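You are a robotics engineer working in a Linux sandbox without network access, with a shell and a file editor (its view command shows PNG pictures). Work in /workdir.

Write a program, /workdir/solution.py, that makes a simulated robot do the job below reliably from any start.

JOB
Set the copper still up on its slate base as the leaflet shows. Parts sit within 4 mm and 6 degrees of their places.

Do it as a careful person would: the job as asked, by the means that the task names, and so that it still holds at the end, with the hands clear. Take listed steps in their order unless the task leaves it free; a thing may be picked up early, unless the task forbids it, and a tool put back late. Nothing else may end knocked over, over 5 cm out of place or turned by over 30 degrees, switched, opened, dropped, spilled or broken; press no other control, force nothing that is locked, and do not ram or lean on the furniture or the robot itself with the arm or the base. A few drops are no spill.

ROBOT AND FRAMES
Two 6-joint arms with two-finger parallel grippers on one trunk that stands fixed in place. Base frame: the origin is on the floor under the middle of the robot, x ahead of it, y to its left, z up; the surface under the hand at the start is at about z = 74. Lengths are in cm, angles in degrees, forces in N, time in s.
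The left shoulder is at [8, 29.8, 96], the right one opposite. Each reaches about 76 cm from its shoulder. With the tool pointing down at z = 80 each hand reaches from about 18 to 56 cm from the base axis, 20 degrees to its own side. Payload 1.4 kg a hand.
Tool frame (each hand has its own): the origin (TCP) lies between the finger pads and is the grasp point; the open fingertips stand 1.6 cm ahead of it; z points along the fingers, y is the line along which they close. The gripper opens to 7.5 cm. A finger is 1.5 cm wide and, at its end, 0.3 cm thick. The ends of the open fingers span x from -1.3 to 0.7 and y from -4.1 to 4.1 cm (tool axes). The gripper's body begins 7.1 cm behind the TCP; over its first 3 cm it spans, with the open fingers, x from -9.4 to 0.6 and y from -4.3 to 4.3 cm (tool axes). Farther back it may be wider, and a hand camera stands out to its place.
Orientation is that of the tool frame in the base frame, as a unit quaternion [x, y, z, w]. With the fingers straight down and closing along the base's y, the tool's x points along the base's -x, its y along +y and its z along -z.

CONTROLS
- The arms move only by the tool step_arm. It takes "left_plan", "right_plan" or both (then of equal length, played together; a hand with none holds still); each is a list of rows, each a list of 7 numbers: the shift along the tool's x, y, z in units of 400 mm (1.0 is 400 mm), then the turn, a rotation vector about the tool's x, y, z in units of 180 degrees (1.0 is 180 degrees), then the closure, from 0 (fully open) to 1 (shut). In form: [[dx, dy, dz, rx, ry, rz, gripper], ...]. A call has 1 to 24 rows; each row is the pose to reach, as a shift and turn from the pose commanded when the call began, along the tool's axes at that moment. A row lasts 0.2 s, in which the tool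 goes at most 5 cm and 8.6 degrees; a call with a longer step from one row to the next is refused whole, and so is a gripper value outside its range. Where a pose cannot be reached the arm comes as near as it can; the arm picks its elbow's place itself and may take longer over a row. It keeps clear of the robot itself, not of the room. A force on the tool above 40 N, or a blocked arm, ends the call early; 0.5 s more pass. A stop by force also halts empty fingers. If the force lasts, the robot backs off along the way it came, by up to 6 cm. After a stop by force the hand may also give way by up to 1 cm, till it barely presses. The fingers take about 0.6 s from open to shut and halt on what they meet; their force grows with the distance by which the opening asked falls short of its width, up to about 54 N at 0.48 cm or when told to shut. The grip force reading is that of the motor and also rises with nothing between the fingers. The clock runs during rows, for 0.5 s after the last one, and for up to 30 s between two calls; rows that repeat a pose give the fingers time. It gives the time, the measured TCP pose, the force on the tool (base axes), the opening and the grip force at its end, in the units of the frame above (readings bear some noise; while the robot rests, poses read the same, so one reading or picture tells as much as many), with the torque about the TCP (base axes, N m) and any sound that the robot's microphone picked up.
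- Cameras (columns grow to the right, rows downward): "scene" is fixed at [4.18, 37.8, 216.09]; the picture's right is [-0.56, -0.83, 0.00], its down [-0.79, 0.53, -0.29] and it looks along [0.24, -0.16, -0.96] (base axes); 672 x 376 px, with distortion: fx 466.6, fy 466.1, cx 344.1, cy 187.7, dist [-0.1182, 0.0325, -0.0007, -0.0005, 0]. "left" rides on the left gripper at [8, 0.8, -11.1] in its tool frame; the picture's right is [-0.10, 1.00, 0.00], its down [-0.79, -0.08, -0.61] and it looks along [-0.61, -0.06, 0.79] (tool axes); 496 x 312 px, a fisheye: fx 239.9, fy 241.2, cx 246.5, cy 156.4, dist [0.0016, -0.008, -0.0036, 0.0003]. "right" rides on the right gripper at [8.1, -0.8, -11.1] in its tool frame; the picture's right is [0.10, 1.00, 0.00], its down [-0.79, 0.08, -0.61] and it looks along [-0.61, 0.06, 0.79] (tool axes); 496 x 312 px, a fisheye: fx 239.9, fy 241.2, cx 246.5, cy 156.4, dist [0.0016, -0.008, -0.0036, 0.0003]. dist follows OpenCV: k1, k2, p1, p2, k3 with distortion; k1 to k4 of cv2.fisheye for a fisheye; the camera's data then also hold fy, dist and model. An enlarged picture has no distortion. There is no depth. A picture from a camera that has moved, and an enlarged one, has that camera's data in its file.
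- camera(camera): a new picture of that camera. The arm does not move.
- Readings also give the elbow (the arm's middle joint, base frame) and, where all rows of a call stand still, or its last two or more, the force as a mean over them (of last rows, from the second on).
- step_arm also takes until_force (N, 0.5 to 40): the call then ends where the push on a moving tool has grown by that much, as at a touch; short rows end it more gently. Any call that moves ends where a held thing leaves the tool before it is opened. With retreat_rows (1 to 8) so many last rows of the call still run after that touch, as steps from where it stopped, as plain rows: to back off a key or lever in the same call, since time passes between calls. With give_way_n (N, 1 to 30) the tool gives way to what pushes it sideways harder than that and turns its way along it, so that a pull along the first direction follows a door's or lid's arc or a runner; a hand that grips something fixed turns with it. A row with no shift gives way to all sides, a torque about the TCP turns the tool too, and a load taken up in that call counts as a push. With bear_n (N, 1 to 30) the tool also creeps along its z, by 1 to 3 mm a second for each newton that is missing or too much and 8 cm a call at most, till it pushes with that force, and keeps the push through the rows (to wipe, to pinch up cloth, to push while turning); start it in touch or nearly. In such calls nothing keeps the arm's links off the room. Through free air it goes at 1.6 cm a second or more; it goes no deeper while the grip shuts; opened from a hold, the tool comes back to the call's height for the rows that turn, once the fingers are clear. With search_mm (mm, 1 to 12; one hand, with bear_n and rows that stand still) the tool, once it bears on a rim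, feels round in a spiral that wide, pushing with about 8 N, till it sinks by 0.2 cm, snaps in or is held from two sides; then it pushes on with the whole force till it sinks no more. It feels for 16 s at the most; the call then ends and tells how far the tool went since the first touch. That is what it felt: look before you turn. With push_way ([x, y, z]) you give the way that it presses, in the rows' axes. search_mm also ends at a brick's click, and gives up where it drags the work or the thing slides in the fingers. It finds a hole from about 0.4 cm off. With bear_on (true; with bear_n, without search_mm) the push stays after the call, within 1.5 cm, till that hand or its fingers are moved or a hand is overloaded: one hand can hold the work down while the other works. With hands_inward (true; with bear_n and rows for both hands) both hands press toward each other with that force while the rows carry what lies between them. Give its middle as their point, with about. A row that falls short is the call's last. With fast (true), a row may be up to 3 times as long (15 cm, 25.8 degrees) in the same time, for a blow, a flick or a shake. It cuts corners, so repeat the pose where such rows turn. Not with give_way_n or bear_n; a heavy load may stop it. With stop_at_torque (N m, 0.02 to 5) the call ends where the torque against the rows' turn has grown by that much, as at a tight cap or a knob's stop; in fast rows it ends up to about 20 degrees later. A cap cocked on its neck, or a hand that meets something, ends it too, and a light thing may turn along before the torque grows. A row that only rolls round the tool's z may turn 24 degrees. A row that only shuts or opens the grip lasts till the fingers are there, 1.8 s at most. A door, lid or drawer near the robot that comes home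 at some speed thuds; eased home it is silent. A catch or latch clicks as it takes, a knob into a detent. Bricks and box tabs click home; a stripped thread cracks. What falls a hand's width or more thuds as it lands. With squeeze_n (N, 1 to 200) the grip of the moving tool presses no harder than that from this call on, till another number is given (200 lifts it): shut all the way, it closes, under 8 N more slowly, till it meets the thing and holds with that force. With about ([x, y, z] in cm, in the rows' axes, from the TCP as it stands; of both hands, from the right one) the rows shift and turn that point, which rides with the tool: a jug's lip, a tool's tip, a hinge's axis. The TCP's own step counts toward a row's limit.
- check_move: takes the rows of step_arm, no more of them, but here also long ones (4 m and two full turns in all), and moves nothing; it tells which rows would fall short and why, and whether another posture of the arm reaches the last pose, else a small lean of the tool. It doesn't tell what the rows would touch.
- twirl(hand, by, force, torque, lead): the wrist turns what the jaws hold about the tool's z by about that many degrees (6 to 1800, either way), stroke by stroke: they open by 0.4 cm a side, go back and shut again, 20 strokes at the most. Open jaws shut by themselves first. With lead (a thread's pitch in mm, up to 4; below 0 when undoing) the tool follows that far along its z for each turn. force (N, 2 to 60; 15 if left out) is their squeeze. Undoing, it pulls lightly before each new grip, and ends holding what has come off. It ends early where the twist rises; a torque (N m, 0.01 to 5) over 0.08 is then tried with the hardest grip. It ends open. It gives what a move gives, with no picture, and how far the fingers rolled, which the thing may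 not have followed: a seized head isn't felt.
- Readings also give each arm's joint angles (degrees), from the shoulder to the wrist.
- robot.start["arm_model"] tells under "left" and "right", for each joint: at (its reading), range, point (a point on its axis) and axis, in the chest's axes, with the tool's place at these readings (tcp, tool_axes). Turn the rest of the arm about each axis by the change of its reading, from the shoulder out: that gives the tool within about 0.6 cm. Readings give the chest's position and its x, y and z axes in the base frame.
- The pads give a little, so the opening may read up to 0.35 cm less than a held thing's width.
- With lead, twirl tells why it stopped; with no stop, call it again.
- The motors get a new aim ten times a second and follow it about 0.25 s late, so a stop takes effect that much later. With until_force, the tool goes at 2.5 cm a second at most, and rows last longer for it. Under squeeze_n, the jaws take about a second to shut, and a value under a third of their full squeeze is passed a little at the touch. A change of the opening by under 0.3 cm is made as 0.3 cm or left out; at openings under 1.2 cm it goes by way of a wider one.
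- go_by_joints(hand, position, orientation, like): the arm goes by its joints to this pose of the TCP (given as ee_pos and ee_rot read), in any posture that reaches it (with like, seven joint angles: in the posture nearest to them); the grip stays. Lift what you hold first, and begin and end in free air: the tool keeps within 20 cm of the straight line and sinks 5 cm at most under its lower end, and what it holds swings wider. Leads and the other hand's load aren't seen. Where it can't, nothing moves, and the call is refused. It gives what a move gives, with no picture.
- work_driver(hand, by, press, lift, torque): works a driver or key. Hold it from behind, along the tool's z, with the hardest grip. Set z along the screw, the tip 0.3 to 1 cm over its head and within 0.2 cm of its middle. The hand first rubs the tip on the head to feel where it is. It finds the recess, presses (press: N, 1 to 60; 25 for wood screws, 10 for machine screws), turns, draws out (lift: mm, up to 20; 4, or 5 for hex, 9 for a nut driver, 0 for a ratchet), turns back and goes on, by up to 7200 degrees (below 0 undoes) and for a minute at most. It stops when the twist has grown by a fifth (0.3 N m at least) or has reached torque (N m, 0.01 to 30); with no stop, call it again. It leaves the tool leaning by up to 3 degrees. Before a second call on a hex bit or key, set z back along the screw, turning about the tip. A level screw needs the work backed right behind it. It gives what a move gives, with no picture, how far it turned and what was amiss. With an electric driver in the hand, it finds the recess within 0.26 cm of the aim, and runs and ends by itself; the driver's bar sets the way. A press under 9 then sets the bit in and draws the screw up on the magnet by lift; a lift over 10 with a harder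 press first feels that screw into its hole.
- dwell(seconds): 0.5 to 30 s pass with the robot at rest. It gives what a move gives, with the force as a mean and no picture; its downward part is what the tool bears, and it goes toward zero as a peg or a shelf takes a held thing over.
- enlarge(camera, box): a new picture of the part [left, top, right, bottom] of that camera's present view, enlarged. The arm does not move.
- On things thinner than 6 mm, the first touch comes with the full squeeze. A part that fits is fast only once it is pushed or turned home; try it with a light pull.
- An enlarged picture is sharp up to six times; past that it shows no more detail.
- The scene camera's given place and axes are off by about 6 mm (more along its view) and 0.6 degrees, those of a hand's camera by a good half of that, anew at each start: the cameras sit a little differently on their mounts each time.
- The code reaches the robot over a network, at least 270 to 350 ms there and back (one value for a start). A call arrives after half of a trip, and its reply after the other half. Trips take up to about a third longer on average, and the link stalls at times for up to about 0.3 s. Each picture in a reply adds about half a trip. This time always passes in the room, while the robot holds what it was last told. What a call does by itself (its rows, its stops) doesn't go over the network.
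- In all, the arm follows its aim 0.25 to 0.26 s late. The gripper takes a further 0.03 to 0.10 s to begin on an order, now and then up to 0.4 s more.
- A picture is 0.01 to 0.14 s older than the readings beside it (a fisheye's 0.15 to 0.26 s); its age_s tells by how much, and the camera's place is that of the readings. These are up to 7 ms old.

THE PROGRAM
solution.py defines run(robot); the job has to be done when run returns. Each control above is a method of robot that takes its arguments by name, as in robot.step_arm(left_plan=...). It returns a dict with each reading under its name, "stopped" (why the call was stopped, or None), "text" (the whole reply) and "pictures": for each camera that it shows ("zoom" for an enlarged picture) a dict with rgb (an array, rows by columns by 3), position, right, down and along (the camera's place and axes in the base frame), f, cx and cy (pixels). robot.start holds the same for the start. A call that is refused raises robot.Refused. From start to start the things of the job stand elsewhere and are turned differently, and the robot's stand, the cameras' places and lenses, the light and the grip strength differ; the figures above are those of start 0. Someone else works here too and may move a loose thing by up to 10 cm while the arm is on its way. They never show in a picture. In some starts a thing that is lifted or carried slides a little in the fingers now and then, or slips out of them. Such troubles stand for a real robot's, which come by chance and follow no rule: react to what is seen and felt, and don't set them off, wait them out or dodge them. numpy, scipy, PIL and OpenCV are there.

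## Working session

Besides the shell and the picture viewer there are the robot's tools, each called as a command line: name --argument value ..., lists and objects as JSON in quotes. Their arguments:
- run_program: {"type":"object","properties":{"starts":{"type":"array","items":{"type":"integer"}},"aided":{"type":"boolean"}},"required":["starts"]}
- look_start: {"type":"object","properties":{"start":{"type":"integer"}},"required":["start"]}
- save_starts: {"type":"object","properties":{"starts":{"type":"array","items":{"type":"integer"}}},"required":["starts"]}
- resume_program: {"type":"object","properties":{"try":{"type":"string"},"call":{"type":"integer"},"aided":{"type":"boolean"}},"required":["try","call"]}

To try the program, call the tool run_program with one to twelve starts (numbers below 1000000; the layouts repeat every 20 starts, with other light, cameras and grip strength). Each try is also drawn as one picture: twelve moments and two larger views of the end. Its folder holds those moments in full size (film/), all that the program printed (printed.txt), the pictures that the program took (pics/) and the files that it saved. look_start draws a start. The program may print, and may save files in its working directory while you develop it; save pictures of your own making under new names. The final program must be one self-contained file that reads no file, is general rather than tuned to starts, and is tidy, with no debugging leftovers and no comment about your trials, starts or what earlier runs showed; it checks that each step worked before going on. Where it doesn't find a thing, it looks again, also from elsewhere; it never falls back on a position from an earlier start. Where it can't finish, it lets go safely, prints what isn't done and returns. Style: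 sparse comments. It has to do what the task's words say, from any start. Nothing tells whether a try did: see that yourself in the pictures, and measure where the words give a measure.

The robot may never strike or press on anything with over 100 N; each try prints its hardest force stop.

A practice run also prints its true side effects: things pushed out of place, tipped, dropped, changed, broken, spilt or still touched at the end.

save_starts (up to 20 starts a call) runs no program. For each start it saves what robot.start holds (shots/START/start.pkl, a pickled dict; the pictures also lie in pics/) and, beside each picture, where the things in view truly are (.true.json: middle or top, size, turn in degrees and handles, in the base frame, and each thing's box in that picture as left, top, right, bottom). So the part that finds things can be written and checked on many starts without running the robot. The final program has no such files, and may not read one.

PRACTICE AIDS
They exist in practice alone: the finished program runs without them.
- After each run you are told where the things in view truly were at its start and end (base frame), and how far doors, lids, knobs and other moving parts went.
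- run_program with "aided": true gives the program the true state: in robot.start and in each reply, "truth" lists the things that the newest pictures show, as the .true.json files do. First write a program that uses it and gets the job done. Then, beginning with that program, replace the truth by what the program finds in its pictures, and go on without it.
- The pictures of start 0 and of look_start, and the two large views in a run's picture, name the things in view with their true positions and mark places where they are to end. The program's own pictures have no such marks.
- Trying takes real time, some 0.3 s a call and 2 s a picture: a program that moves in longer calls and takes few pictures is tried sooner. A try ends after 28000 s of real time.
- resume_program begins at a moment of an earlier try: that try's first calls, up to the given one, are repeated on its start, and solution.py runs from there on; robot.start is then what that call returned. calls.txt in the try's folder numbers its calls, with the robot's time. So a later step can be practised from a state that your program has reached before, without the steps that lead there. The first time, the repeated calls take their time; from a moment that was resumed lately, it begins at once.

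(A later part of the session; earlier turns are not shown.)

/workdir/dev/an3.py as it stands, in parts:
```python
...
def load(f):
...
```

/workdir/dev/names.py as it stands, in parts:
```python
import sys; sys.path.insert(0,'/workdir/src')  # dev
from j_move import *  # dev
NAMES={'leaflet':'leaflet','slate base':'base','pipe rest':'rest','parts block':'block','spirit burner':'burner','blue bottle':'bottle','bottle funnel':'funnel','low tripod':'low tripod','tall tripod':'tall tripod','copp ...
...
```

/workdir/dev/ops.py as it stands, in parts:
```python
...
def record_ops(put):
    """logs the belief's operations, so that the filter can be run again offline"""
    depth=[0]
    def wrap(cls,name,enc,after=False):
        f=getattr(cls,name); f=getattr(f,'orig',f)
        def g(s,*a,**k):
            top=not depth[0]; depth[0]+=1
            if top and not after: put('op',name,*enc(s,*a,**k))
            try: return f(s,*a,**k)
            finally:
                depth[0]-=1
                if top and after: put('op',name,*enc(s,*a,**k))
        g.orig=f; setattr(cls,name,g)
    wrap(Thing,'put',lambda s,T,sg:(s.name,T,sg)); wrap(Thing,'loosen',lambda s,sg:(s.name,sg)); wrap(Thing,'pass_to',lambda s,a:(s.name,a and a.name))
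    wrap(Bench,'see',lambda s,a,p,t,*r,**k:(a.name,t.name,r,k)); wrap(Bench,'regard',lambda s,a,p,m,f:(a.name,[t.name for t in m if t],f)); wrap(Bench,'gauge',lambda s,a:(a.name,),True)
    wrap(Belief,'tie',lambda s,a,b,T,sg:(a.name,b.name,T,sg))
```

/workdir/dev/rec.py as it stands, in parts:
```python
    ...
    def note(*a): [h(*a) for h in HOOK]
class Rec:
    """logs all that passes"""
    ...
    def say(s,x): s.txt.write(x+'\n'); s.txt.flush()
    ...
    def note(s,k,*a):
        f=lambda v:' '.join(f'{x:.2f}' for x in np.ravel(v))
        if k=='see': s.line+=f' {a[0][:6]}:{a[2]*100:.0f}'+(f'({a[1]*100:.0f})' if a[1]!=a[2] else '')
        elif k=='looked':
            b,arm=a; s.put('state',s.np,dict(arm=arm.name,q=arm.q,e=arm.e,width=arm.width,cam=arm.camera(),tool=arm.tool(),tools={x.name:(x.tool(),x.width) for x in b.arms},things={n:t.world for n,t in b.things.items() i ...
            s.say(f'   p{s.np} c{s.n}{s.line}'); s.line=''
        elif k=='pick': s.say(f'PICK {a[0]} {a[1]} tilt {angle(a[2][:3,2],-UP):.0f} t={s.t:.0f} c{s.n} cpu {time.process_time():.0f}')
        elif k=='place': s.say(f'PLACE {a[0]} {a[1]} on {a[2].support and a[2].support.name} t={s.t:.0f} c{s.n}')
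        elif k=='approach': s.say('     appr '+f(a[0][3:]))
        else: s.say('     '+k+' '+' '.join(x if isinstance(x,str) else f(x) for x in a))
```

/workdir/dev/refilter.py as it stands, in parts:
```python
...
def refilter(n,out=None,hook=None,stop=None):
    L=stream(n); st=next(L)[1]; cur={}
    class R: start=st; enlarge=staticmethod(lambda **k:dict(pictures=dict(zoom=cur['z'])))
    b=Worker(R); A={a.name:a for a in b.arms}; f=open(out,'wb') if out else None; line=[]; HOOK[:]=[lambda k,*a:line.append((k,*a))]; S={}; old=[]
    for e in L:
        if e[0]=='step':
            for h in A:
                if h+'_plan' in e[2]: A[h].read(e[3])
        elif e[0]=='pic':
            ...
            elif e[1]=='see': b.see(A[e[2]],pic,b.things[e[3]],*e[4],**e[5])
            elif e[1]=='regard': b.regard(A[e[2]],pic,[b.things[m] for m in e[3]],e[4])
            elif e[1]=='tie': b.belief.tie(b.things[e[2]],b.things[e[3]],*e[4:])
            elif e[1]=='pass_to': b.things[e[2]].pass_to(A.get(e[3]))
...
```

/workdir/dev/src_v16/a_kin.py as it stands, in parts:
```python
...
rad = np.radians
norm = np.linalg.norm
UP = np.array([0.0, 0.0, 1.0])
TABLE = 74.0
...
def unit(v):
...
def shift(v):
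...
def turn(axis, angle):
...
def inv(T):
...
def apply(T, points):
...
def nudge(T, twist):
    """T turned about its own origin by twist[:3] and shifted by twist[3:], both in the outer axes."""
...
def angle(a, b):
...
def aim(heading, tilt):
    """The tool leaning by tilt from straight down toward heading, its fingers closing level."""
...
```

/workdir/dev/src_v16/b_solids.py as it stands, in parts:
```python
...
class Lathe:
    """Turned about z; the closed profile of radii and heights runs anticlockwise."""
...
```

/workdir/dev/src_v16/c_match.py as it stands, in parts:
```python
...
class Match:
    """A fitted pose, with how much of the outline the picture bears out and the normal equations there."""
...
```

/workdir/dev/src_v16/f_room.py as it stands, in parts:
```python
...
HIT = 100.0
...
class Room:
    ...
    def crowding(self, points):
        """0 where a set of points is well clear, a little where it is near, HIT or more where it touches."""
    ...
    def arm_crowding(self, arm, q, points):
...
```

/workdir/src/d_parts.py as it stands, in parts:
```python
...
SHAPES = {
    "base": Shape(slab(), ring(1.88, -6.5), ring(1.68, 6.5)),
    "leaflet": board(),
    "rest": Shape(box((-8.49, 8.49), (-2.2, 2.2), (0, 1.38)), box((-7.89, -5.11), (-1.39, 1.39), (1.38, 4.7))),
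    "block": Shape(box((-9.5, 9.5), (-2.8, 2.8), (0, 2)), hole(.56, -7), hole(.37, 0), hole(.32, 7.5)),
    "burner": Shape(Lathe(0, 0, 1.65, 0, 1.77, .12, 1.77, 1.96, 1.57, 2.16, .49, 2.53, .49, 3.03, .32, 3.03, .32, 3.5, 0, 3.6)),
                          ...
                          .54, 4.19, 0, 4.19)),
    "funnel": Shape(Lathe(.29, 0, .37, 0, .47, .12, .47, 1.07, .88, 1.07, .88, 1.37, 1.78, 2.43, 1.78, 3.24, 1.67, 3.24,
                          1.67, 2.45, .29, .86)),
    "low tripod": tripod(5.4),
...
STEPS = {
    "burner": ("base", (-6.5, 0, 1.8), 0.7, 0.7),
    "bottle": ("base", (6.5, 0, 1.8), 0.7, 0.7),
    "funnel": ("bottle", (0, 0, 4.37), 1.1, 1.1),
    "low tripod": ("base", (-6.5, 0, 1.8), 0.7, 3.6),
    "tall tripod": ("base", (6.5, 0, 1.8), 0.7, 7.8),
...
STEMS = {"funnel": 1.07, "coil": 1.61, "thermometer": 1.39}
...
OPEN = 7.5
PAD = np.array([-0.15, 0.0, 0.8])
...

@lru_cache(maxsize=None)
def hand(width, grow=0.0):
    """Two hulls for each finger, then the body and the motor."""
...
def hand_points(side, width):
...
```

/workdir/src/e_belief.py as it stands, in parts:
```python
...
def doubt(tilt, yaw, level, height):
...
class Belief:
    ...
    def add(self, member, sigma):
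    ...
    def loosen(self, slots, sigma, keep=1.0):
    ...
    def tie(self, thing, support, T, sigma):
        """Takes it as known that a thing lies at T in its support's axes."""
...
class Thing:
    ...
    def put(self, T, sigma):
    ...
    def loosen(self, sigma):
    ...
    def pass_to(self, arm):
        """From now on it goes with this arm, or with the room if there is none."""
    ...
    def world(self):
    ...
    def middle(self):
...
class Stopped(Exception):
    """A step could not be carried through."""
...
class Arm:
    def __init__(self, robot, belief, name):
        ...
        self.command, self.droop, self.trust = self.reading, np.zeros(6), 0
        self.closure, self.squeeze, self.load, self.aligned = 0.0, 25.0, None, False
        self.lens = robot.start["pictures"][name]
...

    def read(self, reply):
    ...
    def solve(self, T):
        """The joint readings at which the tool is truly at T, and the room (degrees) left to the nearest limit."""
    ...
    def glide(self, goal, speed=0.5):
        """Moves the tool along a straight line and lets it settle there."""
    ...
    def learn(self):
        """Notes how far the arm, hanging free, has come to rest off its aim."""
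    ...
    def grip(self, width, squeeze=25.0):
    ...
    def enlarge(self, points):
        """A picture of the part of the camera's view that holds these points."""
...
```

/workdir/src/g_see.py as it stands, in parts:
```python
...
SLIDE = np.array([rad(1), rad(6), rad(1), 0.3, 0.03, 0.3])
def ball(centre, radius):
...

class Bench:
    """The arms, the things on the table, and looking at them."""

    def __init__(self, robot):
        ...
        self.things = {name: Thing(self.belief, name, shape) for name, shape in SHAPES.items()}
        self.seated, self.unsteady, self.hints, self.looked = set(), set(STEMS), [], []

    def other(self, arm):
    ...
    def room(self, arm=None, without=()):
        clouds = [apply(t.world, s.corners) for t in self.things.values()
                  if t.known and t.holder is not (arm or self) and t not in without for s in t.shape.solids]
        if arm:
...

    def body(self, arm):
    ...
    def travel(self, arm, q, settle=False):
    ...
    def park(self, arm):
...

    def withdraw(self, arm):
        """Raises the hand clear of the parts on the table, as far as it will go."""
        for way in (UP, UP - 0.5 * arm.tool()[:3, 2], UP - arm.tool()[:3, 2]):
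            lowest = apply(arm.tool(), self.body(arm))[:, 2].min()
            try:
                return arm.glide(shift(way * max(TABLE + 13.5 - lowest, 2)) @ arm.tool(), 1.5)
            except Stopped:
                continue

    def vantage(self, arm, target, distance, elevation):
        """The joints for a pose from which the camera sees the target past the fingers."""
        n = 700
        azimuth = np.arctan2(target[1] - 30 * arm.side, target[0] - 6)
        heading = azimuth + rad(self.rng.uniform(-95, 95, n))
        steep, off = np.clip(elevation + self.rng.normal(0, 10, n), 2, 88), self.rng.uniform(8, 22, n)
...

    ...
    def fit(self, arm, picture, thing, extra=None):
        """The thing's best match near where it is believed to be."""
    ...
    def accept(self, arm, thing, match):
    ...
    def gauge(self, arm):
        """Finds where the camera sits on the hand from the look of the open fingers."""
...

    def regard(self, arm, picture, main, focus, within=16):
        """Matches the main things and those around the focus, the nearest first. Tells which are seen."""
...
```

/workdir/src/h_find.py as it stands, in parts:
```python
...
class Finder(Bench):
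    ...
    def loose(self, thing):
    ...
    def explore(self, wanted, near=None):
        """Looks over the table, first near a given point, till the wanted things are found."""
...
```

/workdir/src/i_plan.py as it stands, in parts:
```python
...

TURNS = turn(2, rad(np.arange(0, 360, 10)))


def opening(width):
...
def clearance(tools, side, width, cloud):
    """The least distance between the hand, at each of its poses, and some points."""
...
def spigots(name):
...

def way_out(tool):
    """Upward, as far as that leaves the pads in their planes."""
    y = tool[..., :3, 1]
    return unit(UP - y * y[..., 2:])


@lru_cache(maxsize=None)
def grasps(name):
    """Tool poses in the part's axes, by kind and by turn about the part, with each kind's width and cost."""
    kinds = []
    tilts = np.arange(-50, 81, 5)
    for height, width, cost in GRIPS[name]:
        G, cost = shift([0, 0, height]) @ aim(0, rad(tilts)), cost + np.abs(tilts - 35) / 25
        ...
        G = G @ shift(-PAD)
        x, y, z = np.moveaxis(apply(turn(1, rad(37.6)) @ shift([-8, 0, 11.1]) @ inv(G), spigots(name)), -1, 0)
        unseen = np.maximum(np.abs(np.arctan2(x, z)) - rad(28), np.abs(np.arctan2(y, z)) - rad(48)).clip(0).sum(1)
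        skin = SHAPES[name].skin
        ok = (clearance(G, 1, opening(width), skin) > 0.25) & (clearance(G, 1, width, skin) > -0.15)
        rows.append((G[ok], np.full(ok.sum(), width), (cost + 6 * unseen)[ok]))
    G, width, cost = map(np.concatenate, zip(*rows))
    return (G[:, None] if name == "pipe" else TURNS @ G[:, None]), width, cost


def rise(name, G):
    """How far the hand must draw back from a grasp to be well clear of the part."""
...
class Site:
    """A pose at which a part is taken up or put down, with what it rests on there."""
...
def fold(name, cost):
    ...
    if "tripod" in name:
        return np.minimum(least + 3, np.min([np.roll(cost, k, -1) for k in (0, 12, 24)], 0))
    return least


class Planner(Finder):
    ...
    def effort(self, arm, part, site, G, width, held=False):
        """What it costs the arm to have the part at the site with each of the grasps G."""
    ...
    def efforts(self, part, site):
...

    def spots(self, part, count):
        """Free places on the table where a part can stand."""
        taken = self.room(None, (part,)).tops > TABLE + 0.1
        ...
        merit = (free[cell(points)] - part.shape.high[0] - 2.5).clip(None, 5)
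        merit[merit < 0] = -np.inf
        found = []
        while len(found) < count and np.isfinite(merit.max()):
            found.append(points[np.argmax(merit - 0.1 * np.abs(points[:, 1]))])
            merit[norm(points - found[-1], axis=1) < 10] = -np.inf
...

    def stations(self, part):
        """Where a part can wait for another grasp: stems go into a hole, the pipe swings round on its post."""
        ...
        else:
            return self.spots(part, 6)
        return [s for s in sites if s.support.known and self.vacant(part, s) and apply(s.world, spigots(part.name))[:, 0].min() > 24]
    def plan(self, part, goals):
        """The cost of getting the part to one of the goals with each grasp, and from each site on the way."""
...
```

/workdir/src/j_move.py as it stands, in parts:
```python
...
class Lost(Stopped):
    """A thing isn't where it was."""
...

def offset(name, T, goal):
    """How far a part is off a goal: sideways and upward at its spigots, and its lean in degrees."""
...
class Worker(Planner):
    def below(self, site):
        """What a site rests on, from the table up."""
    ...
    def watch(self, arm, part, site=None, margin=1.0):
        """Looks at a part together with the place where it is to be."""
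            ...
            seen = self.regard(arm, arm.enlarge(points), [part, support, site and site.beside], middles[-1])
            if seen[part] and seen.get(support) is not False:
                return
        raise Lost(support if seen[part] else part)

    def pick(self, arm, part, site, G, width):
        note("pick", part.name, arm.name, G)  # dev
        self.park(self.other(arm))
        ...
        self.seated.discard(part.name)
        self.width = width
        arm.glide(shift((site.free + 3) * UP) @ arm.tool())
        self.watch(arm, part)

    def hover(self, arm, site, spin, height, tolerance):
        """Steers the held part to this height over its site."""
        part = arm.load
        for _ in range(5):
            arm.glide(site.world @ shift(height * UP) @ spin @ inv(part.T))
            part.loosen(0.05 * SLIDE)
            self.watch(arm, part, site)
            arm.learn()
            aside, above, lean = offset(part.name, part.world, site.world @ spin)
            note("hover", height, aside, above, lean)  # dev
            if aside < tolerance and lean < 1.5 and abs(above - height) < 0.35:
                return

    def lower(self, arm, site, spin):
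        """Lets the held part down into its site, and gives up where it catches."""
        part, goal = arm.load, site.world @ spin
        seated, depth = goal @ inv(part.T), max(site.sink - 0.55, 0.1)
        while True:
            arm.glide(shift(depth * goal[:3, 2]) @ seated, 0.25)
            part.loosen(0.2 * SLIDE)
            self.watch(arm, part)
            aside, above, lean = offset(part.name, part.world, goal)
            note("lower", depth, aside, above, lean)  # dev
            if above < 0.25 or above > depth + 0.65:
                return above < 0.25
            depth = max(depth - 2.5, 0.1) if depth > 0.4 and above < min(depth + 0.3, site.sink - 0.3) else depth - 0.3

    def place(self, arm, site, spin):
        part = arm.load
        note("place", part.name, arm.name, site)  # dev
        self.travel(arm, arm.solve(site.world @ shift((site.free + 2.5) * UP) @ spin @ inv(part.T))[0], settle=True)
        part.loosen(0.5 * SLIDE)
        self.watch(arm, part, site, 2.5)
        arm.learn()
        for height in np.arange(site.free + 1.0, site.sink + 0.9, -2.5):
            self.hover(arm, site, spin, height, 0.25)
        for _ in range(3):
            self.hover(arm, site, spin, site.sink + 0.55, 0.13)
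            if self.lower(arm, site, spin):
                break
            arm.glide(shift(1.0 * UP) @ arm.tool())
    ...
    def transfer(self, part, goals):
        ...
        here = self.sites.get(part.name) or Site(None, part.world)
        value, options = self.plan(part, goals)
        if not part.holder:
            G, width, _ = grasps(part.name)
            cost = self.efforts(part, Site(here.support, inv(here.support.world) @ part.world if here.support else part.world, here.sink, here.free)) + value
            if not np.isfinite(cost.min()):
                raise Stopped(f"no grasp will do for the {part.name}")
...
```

View /workdir/dev/a.png

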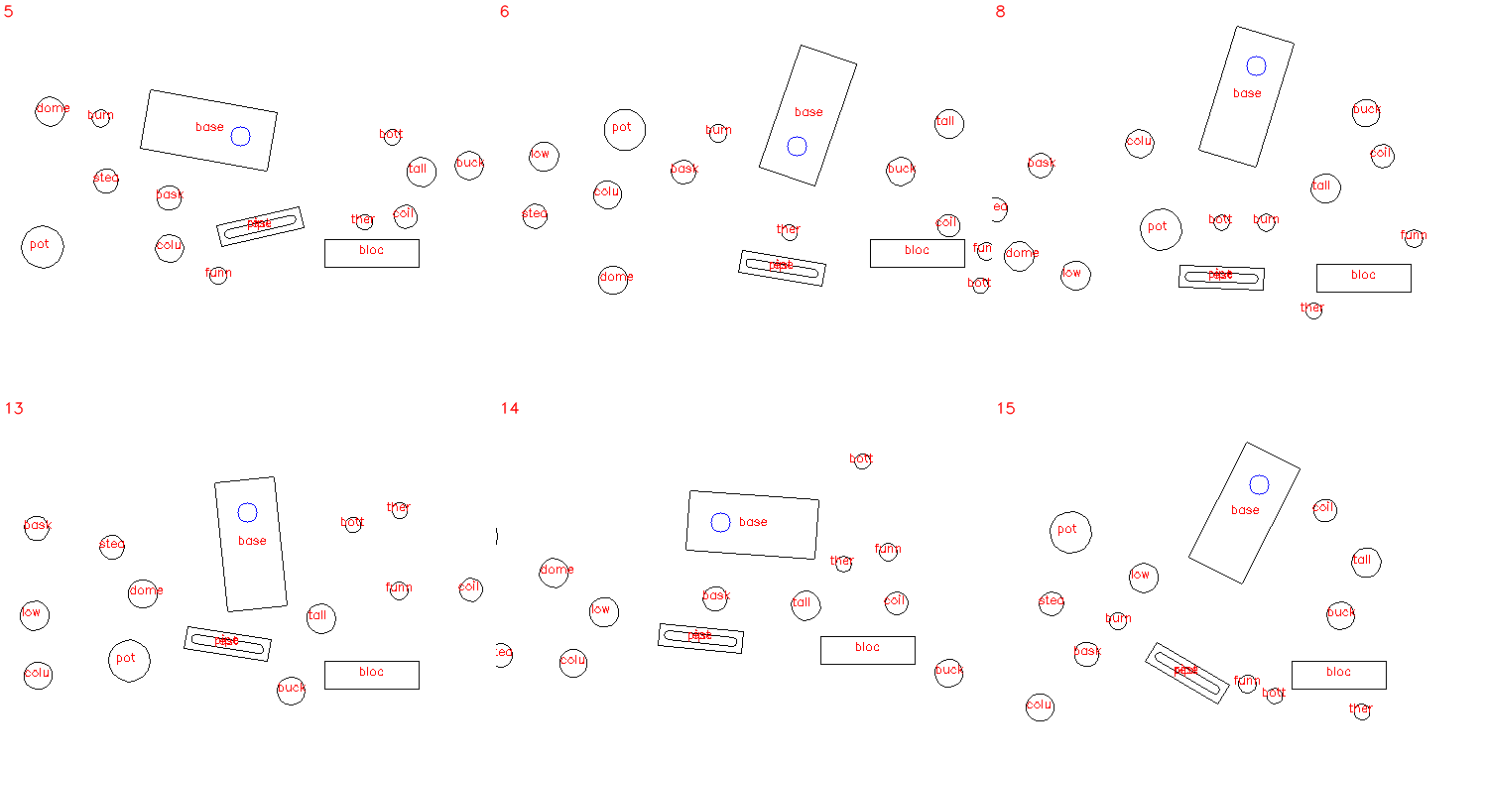

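```bash
cd /workdir/src; python3 - <<'E'
s=open('g_see.py').read()
a=s.index("    def withdraw("); b=s.index("    def vantage(")
s=s[:a]+'''    def withdraw(self, arm):
        """Raises the hand till it is clear of everything, drawing it back where it can't go straight up."""
        room = self.room(arm)
        for _ in range(7):
            if room.arm_crowding(arm, arm.aimed, self.body(arm)) < HIT:
                return
            tool = arm.tool(arm.aimed)
            goals = shift(2.5 * unit(way_out(tool) - np.outer([0, 0.5, 1.5, 9], tool[:3, 2]))) @ tool
            try:
                arm.glide(goals[np.argmax(arm.solve(goals)[1].clip(None, 0))])
            except Stopped:
                continue

'''+s[b:]
s=s.replace('''class Bench:''','''def way_out(tool):
    """Upward, as far as that leaves the pads in their planes."""
    y = tool[..., :3, 1]
    return unit(UP - y * y[..., 2:])


class Bench:''')
s=s.replace('''        self.seated, self.unsteady, self.hints, self.looked = set(), set(STEMS), [], []
''','''        self.seated, self.unsteady, self.ignored = set(), set(STEMS), []
        self.sites, self.hints, self.looked = {}, [], []
''')
s=s.replace("and t not in without for s in","and t not in (*without, *self.ignored) for s in")
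s=s.replace('''    def regard(''','''    def relock(self, arm):
        """Searches for the pose of a part that has shifted far in the fingers."""
        part, before, tries = arm.load, arm.load.T, []
        picture = arm.enlarge(ball(part.middle, part.shape.radius + 4))
        for twist in self.rng.normal(0, [.15, .4, .15, .7, .05, .7], (50, 6)):
            part.T = nudge(shift(PAD), twist) @ shift(-PAD) @ before
            match = self.fit(arm, picture, part, SLIDE)
            tries.append((match.score * (match.count > 120), part.T))
        score, T = max(tries, key=lambda t: t[0])
        note("relock", part.name, score)  # dev
        part.T = T if score > 0.45 else before
        part.loosen(SLIDE)
        self.regard(arm, picture, [part], part.middle)

    def regard(''')
open('g_see.py','w').write(s)

s=open('i_plan.py').read()
a=s.index("def way_out("); b=s.index("@lru_cache(maxsize=None)\ndef grasps")
s=s[:a]+s[b:]
s=s.replace('''    kinds = []
    tilts = np.arange(-50, 81, 5)
''','''    if name == "base":
        tilts = rad(np.arange(20, 51, 5))
        G = shift([[-6.5, 0, 1.85], [6.5, 0, 1.85]])[:, None, None] @ TURNS @ (aim(0, tilts) @ shift([-.55, 0, -1.58]))[:, None]
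        return G.reshape(-1, len(TURNS), 4, 4), np.full(2 * len(tilts), 4.95), np.tile(4 * tilts, 2)
    kinds = []
    tilts = np.arange(-50, 81, 5)
''')
s=s.replace('''        x, y, z = np.moveaxis(apply(turn(1, rad(37.6)) @ shift([-8, 0, 11.1]) @ inv(G), spigots(name)), -1, 0)
''','''        view, skin = turn(1, rad(37.6)) @ shift([-8, 0, 11.1]) @ inv(G), SHAPES[name].skin
        x, y, z = np.moveaxis(apply(view, spigots(name)), -1, 0)
''').replace('''        skin = SHAPES[name].skin
        ok = (clearance(G, 1, opening(width), skin) > 0.25) & (clearance(G, 1, width, skin) > -0.15)
''','''        ok = (clearance(G, 1, opening(width), skin) > 0.25) & (clearance(G, 1, width, skin) > -0.15)
        ok &= norm(apply(view, skin), axis=2).min(1) > 6.5
''')
s=s.replace("np.minimum(least + 3, np.min(","np.minimum(least + ASKEW, np.min(").replace("TURNS = turn(2, rad(np.arange(0, 360, 10)))","TURNS = turn(2, rad(np.arange(0, 360, 10)))\nASKEW = 14")
s=s.replace('''    def stations(self, part):''','''    def slack(self, T):
        """The least room that the arms would have at any seat, were the base at T."""
        at, rooms = {"base": T}, []
        for name, (support, seat, _, _) in STEPS.items():
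            at[name], G = at[support] @ shift(seat - spigots(name)[0]), grasps(name)[0]
            G = G[apply(G[:, 0], hand_points(1, OPEN))[..., 2].min(1) > 0.4 - 3.3 * (name == "thermometer")]
            if name != "pipe":
                rooms.append(max(arm.solve(at[name] @ G[-12:, ::2].reshape(-1, 4, 4))[1].max() for arm in self.arms))
        return min(rooms)

    def stations(self, part):''').replace("G[-12:, ::2]","G[angle(G[:, 0, :3, 2], -UP) > 30]")
s=s.replace('''    def spots(self, part, count):
        """Free places on the table where a part can stand."""''','''    def spots(self, part, count, shun=None):
        """Free places on the table where a part can stand."""''')
s=s.replace('''        merit[merit < 0] = -np.inf
''','''        merit[merit < 0] = -np.inf
        for point in shun or []:
            merit[norm((points - point)[:, :2], axis=1) < 22] = -np.inf
''')
s=s.replace("def stations(self, part):","def stations(self, part, shun=None):").replace("self.spots(part, 6)","self.spots(part, 6, shun)")
open('i_plan.py','w').write(s)

s=open('j_move.py').read()
s=s.replace('''            if seen[part] and seen.get(support) is not False:
                return
        raise Lost(support if seen[part] else part)
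''','''            found = seen[part] or (part.holder and seen[part] is None)
            if found and seen.get(support) is not False:
                return
        raise Lost(support if found else part)
''')
s=s.replace('''    def pick(self, arm, part, site, G, width):
''','''    def take(self, arm, part, site, G, width):
        """Steers the open fingers round a thing and shuts them on it."""
''')
s=s.replace('''        self.width = width
        arm.glide(shift((site.free + 3) * UP) @ arm.tool())
        self.watch(arm, part)
''','''        self.sites.pop(part.name, None)
        arm.span = width

    def release(self, arm):
        part, G = arm.load, inv(arm.load.T)
        part.pass_to(None)
        part.loosen(doubt(0.05, 3, 0.3, 0.01) if part.name == "base" else doubt(1.5, 1.5, 0.08, 0.15))
        arm.grip(min(arm.span + 0.6, OPEN))
        arm.grip(opening(arm.span))
        arm.glide(shift(way_out(arm.tool()) * rise(part.name, G)) @ arm.tool())
''')
a=s.index("    def hover(")
s=s[:a]+'''    def hover(self, arm, site, spin, height, tolerance):
        """Steers the held part to this height over its site."""
        part = arm.load
        for _ in range(5):
            arm.glide(site.world @ shift(height * UP) @ spin @ inv(part.T))
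            part.loosen(0.05 * SLIDE)
            self.watch(arm, part, site)
            arm.learn()
            aside, above, lean = offset(part.name, part.world, site.world @ spin)
            note("hover", height, aside, above, lean)  # dev
            if aside < tolerance and lean < 1.5 and abs(above - height) < 0.35:
                return

    def lower(self, arm, site, spin):
        """Lets the held part down into its site, and gives up where it catches or slips off."""
        part, goal = arm.load, site.world @ spin
        seated, depth = goal @ inv(part.T), max(site.sink - 0.55, 0.1)
        while True:
            arm.glide(shift(depth * goal[:3, 2]) @ seated, 0.25)
            part.loosen(0.2 * SLIDE)
            self.watch(arm, part)
            aside, above, lean = offset(part.name, part.world, goal)
            note("lower", depth, aside, above, lean)  # dev
            if site.support and (aside > 0.5 or above > depth + 0.65):
                return False
            if above < 0.25 or depth < -0.6:
                return above < 0.25 or not site.support
            depth = max(depth - 2.5, 0.1) if depth > 0.4 and above < min(depth + 0.3, site.sink - 0.3) else depth - 0.3

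    def place(self, arm, site, spin):
        part = arm.load
        note("place", part.name, arm.name, site)  # dev
        self.travel(arm, arm.solve(site.world @ shift((site.free + 2.5) * UP) @ spin @ inv(part.T))[0], settle=True)
        part.loosen(0.5 * SLIDE)
        self.watch(arm, part, site, 2.5)
        arm.learn()
        for height in np.arange(site.free + 1.0, site.sink + 0.9, -2.5):
            self.hover(arm, site, spin, height, 0.25)
        aside = np.eye(4)
        for _ in range(4):
            self.hover(arm, site, aside @ spin, site.sink + 0.55, 0.13 if site.support else 0.5)
            if self.lower(arm, site, aside @ spin):
                break
            aside = shift(-0.1 * unit(apply(inv(site.world), part.world[:3, 3]) * [1, 1, 0]) + self.rng.normal(0, [0.04, 0.04, 0]))
            arm.glide(shift((site.sink + 0.7 - offset(part.name, part.world, site.world)[1]) * UP) @ arm.tool())
            self.jostled(site)
        else:
            raise Stopped(f"the {part.name} would not go in")
        self.sites[part.name] = site
        self.release(arm)
        self.jostled(site)
        self.watch(arm, part, site)

    def jostled(self, site):
        for thing in self.below(site):
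            thing.loosen(doubt(0.1, 0.2, 0.01 if thing.name == "base" else 0.04, 0.005))

    def choose(self, part, goals):
        """The cheapest way to take up a part for one of the goals: cost, arm, grasp and its width."""
        G, width, _ = grasps(part.name)
        cost = self.efforts(part, self.origin(part)) + self.plan(part, goals)[0]
        k, kind, around = np.unravel_index(cost.argmin(), cost.shape)
        return cost.min(), self.arms[k], G[kind, around], width[kind]

    def origin(self, part):
        site = self.sites.get(part.name)
        if site and site.support:
            return Site(site.support, inv(site.support.world) @ part.world, site.sink, site.free)
        return Site(None, part.world)

    def transfer(self, part, goals):
        """Brings a part to one of the goals, or to a station on the way."""
        options = self.plan(part, goals)[1]
        if not part.holder:
            here = self.origin(part)
            cost, arm, G, width = self.choose(part, goals)
            note("plan", part.name, cost)  # dev
            if not np.isfinite(cost):
                raise Blocked(f"no grasp will do for the {part.name}")
            self.take(arm, part, here, G, width)
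            arm.glide(shift((here.free + 3) * UP) @ arm.tool())
            self.watch(arm, part)
        arm = part.holder
        spins = TURNS[:1] if part.name == "pipe" else TURNS
        askew = ASKEW * (np.arange(len(spins)) % 12 > 0) * ("tripod" in part.name)
        cost = np.array([self.effort(arm, part, site, spins @ inv(part.T), arm.span, True) + onward + askew for site, onward in options])
        if not np.isfinite(cost.min()):
            raise Stopped(f"there is nowhere to put the {part.name}")
        k, spin = np.unravel_index(cost.argmin(), cost.shape)
        self.place(arm, options[k][0], spins[spin])
        return options[k][0] in goals
'''
s=s.replace('''def offset(''','''class Blocked(Stopped):
    """A part can't be got at as things stand."""


def offset(''')
s=s.replace('''        options = self.plan(part, goals)[1]
        if not part.holder:
            here = self.origin(part)
            cost, arm, G, width = self.choose(part, goals)
''','''        value, options = self.plan(part, goals)
        if not part.holder:
            here = self.origin(part)
            cost, arm, G, width = self.choose(part, value)
''').replace('''    def choose(self, part, goals):
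        """The cheapest way to take up a part for one of the goals: cost, arm, grasp and its width."""''','''    def choose(self, part, onward):
        """The cheapest way to take up a part, given each grasp's onward cost: cost, arm, grasp and its width."""''').replace("self.origin(part)) + self.plan(part, goals)[0]","self.origin(part)) + onward")
open('j_move.py','w').write(s)
s=open('e_belief.py').read()
s=s.replace("self.closure, self.squeeze, self.load, self.aligned = 0.0, 25.0, None, False","self.closure, self.squeeze, self.load, self.span, self.aligned = 0.0, 25.0, None, 0.0, False")
open('e_belief.py','w').write(s)
s=open('d_parts.py').read()
s=s.replace('''Lathe(.29, 0, .37, 0, .47, .12, .47, 1.07, .88, 1.07, .88, 1.37, 1.78, 2.43, 1.78, 3.24, 1.67, 3.24,
                          1.67, 2.45, .29, .86)''','''Lathe(.29, 0, .37, 0, .47, .12, .47, 1.08, .89, 1.08, .89, 1.38, 1.8, 2.46, 1.8, 3.28, 1.69, 3.28,
                          1.69, 2.48, .29, .87)''')
open('d_parts.py','w').write(s)
E
cat > k_job.py <<'E'
from j_move import *  # dev


# ---------------------------------------------------------------- the job

class Builder(Worker):
    def inspect(self, thing):
        """Looks at a thing from up to three sides. Tells whether it is where it is believed to be."""
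        for elevation in (35, 55, 20):
            arm = min(self.arms, key=lambda a: norm(thing.middle[:2] - [6, 30 * a.side]) + 25 * bool(a.load))
            try:
                self.park(self.other(arm))
                self.travel(arm, self.vantage(arm, thing.middle, 20 + 1.5 * thing.shape.radius, elevation))
            except Stopped:
                continue
            picture = arm.enlarge(ball(thing.middle, thing.shape.radius + 7))
            if self.regard(arm, picture, [thing], thing.middle)[thing]:
                return True
        return False

    def sits(self, part):
        seat = self.seat(part).world
        aside, above, lean = offset(part.name, part.world, seat)
        note("placed", part.name, aside, above, lean)  # dev
        return part.known and not part.holder and aside < 0.4 and abs(above) < 0.32 and lean < 5

    def refind(self, thing):
        """Finds a thing anew, and with it whatever it carried."""
        gone = [t for t in self.things.values() if t is thing or (t.name in self.seated and thing in self.below(self.seat(t)))]
        for t in gone:
            t.known = False
            self.seated.discard(t.name)
            self.sites.pop(t.name, None)
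        self.unsteady |= {t.name for t in gone} & set(STEPS)
        for arm in self.arms:
            self.withdraw(arm)
            if not arm.load:
                arm.grip(OPEN)
        self.explore(gone, thing.middle * [1, 1, 0] + TABLE * UP)

    def recover(self, trouble):
        """Gets the hands clear and the belief right after a step has failed."""
        note("trouble", str(trouble))  # dev
        lost = getattr(trouble, "thing", None)
        for arm in self.arms:
            part = arm.load
            if part:
                arm.grip(0)
            if part and part.name == "base":
                self.release(arm)
            elif part and arm.width < min(0.5, arm.span - 0.6):
                note("dropped", part.name)  # dev
                part.pass_to(None)
                lost, seat = part, self.seat(part)
                if seat.support.name in self.seated | {"base"} and offset(part.name, part.world, seat.world)[0] < 1:
                    part.put(seat.world, doubt(3, 60, 0.2, 0.2))
                    self.sites[part.name] = seat
            self.withdraw(arm)
        if lost and lost.holder:
            self.relock(lost.holder)
        elif lost and not ((lost.name in self.sites or lost.name not in STEPS) and self.inspect(lost)):
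            self.refind(lost)
        elif lost and lost.name in self.seated and not self.sits(lost):
            self.seated.discard(lost.name)

    def bring(self, part, goals):
        for _ in range(3):
            if self.transfer(part, goals):
                return

    def make_way(self, part):
        """Moves the loose part that is most in the way of taking this one to its seat."""
        seat, G = self.seat(part), grasps(part.name)[0]
        others = [t for t in self.things.values() if self.loose(t) and t is not part and t.name != "pipe"]
        near = sorted(others, key=lambda t: min(norm(t.middle - part.middle), norm(t.middle - seat.world[:3, 3])))
        for self.ignored in [[t] for t in near[:5]] + [near[:k] for k in (2, 3, 5)]:
            if np.isfinite(self.choose(part, self.plan(part, [seat])[0])[0]):
                blockers, self.ignored = self.ignored, []
                for blocker in blockers:
                    note("blocker", blocker.name)  # dev
                    self.bring(blocker, self.stations(blocker, [part.middle, seat.world[:3, 3]]))
                return True
        self.ignored = []
        return False

    def draw_near(self):
        """Slides the base toward the robot by one of its rings, if a tower would stand at the end of the arms' reach."""
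        base = self.things["base"]
        slack = self.slack(base.T)
        note("slack", slack)  # dev
        if slack > 20:
            return
        G, width, own = grasps("base")
        here, room, best = self.origin(base), self.room(None, (base,)), (slack + 2, None)
        for heading in rad([180, 160, 200, 140, 220]):
            for length in np.arange(1.5, 10, 1.5):
                T = shift([length * np.cos(heading), length * np.sin(heading), 0]) @ base.T
                if room.crowding(apply(shift(2.4 * UP) @ T, base.shape.skin) * [1, 1, 0] + (TABLE + 2.4) * UP) > 1:
                    break
                slack = self.slack(T)
                best = max(best, (min(slack, 26) - 0.6 * length, T), key=lambda b: b[0])
                if slack > 26:
                    break
        if best[1] is None:
            return
        cost, arm, G, width = self.choose(base, self.efforts(base, Site(None, best[1])) + own[:, None])
        if not np.isfinite(cost):
            return
        self.take(arm, base, here, G, width)
        way, command = best[1][:3, 3] - here.world[:3, 3], arm.tool(arm.aimed)
        for _ in range(3):
            left = (best[1][:3, 3] - base.world[:3, 3]) @ unit(way)
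            note("pull", left)  # dev
            if left < 0.7:
                break
            command = shift(left * unit(way)) @ command
            arm.glide(command)
            base.loosen(np.r_[rad([3, 3, 3]), 0.4, 0.4, 0.4])
            self.watch(arm, base)
        arm.glide(arm.tool())
        self.release(arm)
        base.put(shift(base.T[:3, 3] * [1, 1, 0] + TABLE * UP) @ turn(2, np.arctan2(base.T[1, 0], base.T[0, 0])), doubt(0.1, 4, 0.7, 0.03))
        self.watch(arm, base)

    def step(self, part):
        """One go at seating a part."""
        for arm in self.arms:
            if arm.load and arm.load is not part:
                self.bring(arm.load, self.stations(arm.load))
        seat = self.seat(part)
        if not (part.name in self.sites and self.sits(part)):
            self.transfer(part, [seat])
        if self.sites.get(part.name) and self.sits(part):
            if not seat.beside:
                T = inv(seat.world) @ part.world
                self.belief.tie(part, seat.support, seat.T @ turn(2, np.arctan2(T[1, 0], T[0, 0])), doubt(0.3, 90, 0.1, 0.03))
            self.seated.add(part.name)

    def build(self):
        for arm in self.arms:
            self.park(arm)
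            for _ in range(3):
                if self.gauge(arm):
                    break
                self.travel(arm, self.vantage(arm, np.array([45, 35 * arm.side, TABLE]), 35, 60))
        self.explore(self.things.values())
        tries = dict.fromkeys(STEPS, 0)
        while len(self.seated) < len(STEPS):
            part = self.things[next(name for name in STEPS if name not in self.seated)]
            tries[part.name] += 1
            if tries[part.name] > 9:
                raise Stopped(f"the {part.name} would not be seated")
            missing = [t for t in self.things.values() if not t.known and (t.name in STEPS or t.name == "base")]
            if missing:
                raise Stopped("not found: " + ", ".join(t.name for t in missing))
            try:
                try:
                    if not self.seated and not part.holder:
                        self.draw_near()
                    self.step(part)
                except Blocked:
                    if not self.make_way(part):
                        tries[part.name] += 3
                        self.inspect(part)
            except Stopped as trouble:
                self.recover(trouble)

    def finish(self):
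        """Puts down whatever is held and takes the hands away."""
        for arm in self.arms:
            for action in (lambda: arm.load and self.bring(arm.load, self.stations(arm.load) + self.spots(arm.load, 6)),
                           lambda: self.withdraw(arm), lambda: self.park(arm)):
                try:
                    action()
                except Stopped as trouble:
                    print(f"{arm.name} arm: {trouble}")


def run(robot):
    builder = Builder(robot)
    try:
        builder.build()
    except Stopped as trouble:
        print(f"Stopped: {trouble}")
    builder.finish()
    left = [name for name in STEPS if name not in builder.seated]
    print("Not in place: " + ", ".join(left) if left else "The still is set up.")
E
cd ../dev; sed -i 's/from j_move import/from k_job import/' names.py; cat > e9.py <<'E'
from rec import *  # dev
job=run
def run(robot):
    R=Rec(robot)
    try: job(R)
    except Exception: R.say(traceback.format_exc()); print('CRASH',traceback.format_exc()[-300:])
    print(round(R.t),round(time.process_time()))
E
python3 - <<'E'
s=open('rec.py').read()
s=s.replace("wrap","wrap").replace("        elif k=='approach':","        elif k=='trouble': s.say(f'TROUBLE {a[0]} t={s.t:.0f} c{s.n}')\n        elif k=='approach':")
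s=s.replace("' '.join(x if isinstance(x,str) else f(x) for x in a)","' '.join(x if isinstance(x,str) else str(int(x)) if isinstance(x,(bool,np.bool_)) else f(x) for x in a)")
open('rec.py','w').write(s)
s=open('ops.py').read()
s=s.replace("lambda s,a,p,m,f:(a.name,[t.name for t in m if t],f)","lambda s,a,p,m,*f:(a.name,[t.name for t in m if t],*f)")
s+="    wrap(Bench,'accept',lambda s,a,t,m:(a.name,t.name,m.__dict__)); wrap(Bench,'relock',lambda s,a:(a.name,),True)\n"
open('ops.py','w').write(s)
s=open('refilter.py').read()
s=s.replace("for m in e[3]],e[4])","for m in e[3]],*e[4:])").replace("            elif e[1]=='tie'","            elif e[1]=='accept': b.accept(A[e[2]],b.things[e[3]],Match(**e[4]))\n            elif e[1]=='relock': b.relock(A[e[2]])\n            elif e[1]=='tie'")
open('refilter.py','w').write(s)
E
python3 refilter.py 16.20,16.23,16.24,16.25,16.30,16.33,16.38,14.1,14.2,14.7,14.9 | cut -c1-170
```

```text
burner       mean [-0.03  0.01 -0.06] sd [0.03 0.03 0.02] along [-0.04 -0.08 -0.07 -0.05 -0.02 -0.04 -0.04 -0.01  0.05 -0.03 -0.04] across [-0.03  0.02  0.05 -0.03 -0.02 
bottle       mean [-0.02  0.   -0.04] sd [0.07 0.03 0.06] along [-0.11  0.03 -0.05  0.07 -0.17  0.02 -0.04  0.03  0.06  0.02 -0.04] across [-0.03 -0.    0.01 -0.01 -0.04 
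funnel       mean [ 0.06 -0.02 -0.11] sd [0.08 0.03 0.05] along [ 0.02  0.02  0.01  0.07 -0.01 -0.05  0.02  0.11  0.12  0.22  0.19] across [ 0.02 -0.   -0.01 -0.03  0.02 
low tripod   mean [ 0.03  0.   -0.07] sd [0.05 0.04 0.05] along [-0.02  0.11  0.06  0.07 -0.04  0.05  0.07  0.05 -0.02 -0.01] across [-0.03  0.03  0.   -0.03 -0.02  0.05 
tall tripod  mean [ 0.04  0.01 -0.07] sd [0.08 0.03 0.02] along [ 0.01 -0.02  0.2  -0.08 -0.01  0.13  0.06  0.11  0.02  0.02] across [ 0.02 -0.01  0.08 -0.02 -0.03  0.03 
pot          mean [ 0.01  0.04 -0.01] sd [0.02 0.03 0.01] along [ 0.    0.05 -0.03 -0.   -0.01 -0.02  0.03 -0.    0.    0.04] across [ 0.03  0.03  0.03 -0.    0.06  0.05 
bucket       mean [-0.01 -0.02  0.01] sd [0.04 0.03 0.03] along [ 0.04 -0.04 -0.01  0.04  0.03 -0.07 -0.01 -0.04 -0.02  0.02] across [ 0.05  0.   -0.   -0.04 -0.02 -0.03 
steam plate  mean [ 0.05  0.   -0.  ] sd [0.05 0.04 0.02] along [ 0.18 -0.02  0.02  0.01  0.03  0.06  0.06  0.07  0.07  0.06] across [ 0.02 -0.02 -0.04  0.05 -0.02 -0.03 
coil         mean [-0.   -0.01 -0.01] sd [0.04 0.03 0.06] along [-0.02 -0.04 -0.05 -0.02  0.01  0.01  0.07  0.02 -0.04  0.03] across [-0.   -0.02  0.05 -0.05  0.04 -0.   
column       mean [ 0.03 -0.03  0.  ] sd [0.02 0.03 0.02] along [ 0.05  0.04  0.04 -0.02  0.05  0.04  0.01] across [-0.04 -0.01 -0.04  0.03 -0.02 -0.03 -0.09]
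basket       mean [0.03 0.02 0.01] sd [0.03 0.03 0.01] along [0.03 0.09 0.04 0.01 0.04 0.   0.04] across [-0.02 -0.    0.08  0.02 -0.01  0.03  0.  ]
dome         mean [ 0.07  0.02 -0.  ] sd [0.04 0.05 0.  ] along [0.02 0.11 0.08] across [-0.05  0.07  0.05]
pipe         mean [ 0.02 -0.04 -0.03] sd [0.2  0.06 0.06] along [-0.18  0.23] across [ 0.02 -0.11]
thermometer  mean [ 0.07 -0.02 -0.02] sd [0.02 0.03 0.01] along [0.05 0.08] across [-0.05  0.01]
base:83 rest:75 block:79 burner:69 bottle:71 funnel:67 low tr:63 tall t:61 pot:71 bucket:75 steam :70 coil:71 column:76 basket:71 dome:75 pipe:75 thermo:75
```

```bash
cd /workdir; ls; ls src dev; wc -l src/*.py; cat dev/build.sh; cat dev/e9.py
```

```text
dev
pics
runs
shots
solution.py
src
start0
dev:
a.png
an1.py
an2.py
an3.py
b.png
b1.pkl
b1.py
b2.py
b3.py
build.sh
c.png
c1.py
col.py
e1.py
e2.py
e3.py
e4.py
e5.py
e6.py
e7.py
e8.py
e9.py
f1.pkl
f1.py
f2.py
f3.py
fake.py
fd1.py
fd2.py
fd3.py
fing.py
fk7.py
geo.py
h1.py
h2.py
k1.py
k2.py
k3.pkl
k3.py
kin.py
km.py
leaf.png
leaf.py
lf.py
lg.py
names.py
ops.py
ov.py
ov0.png
ov1.png
ov2.png
ov3.png
p1.py
p2.py
pl.py
pl2.py
pl3.py
plot.py
r13.py
reach.py
rec.py
rect.py
refilter.py
refine.py
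replay.py
scale.py
shapes0.py
sheet.py
slide.py
src_v14
src_v16
sv.py
t.py
vis.py
x0.py

src:
a_kin.py
b_solids.py
c_match.py
d_parts.py
e_belief.py
f_room.py
g_see.py
h_find.py
i_plan.py
j_move.py
k_job.py
  116 src/a_kin.py
  164 src/b_solids.py
  142 src/c_match.py
  171 src/d_parts.py
  247 src/e_belief.py
   81 src/f_room.py
  165 src/g_see.py
  236 src/h_find.py
  183 src/i_plan.py
  178 src/j_move.py
  187 src/k_job.py
 1870 total
#!/bin/bash
# build.sh last_module_letter extra files...   (no extra files: final build, all dev lines dropped)
cd /workdir/src; last=$1; shift
if [ $# -gt 0 ]; then pat='^(from|import) .*  # dev$'; else pat='  # dev$'; fi
(for f in [a-$last]_*.py; do grep -Ev "$pat" $f; done; for f in "$@"; do echo; echo; grep -Ev "$pat" /workdir/dev/$f; done) > /workdir/solution.py
python3 -c "import ast;ast.parse(open('/workdir/solution.py').read())" && wc -l /workdir/solution.py
from rec import *  # dev
job=run
def run(robot):
    R=Rec(robot)
    try: job(R)
    except Exception: R.say(traceback.format_exc()); print('CRASH',traceback.format_exc()[-300:])
    print(round(R.t),round(time.process_time()))
```

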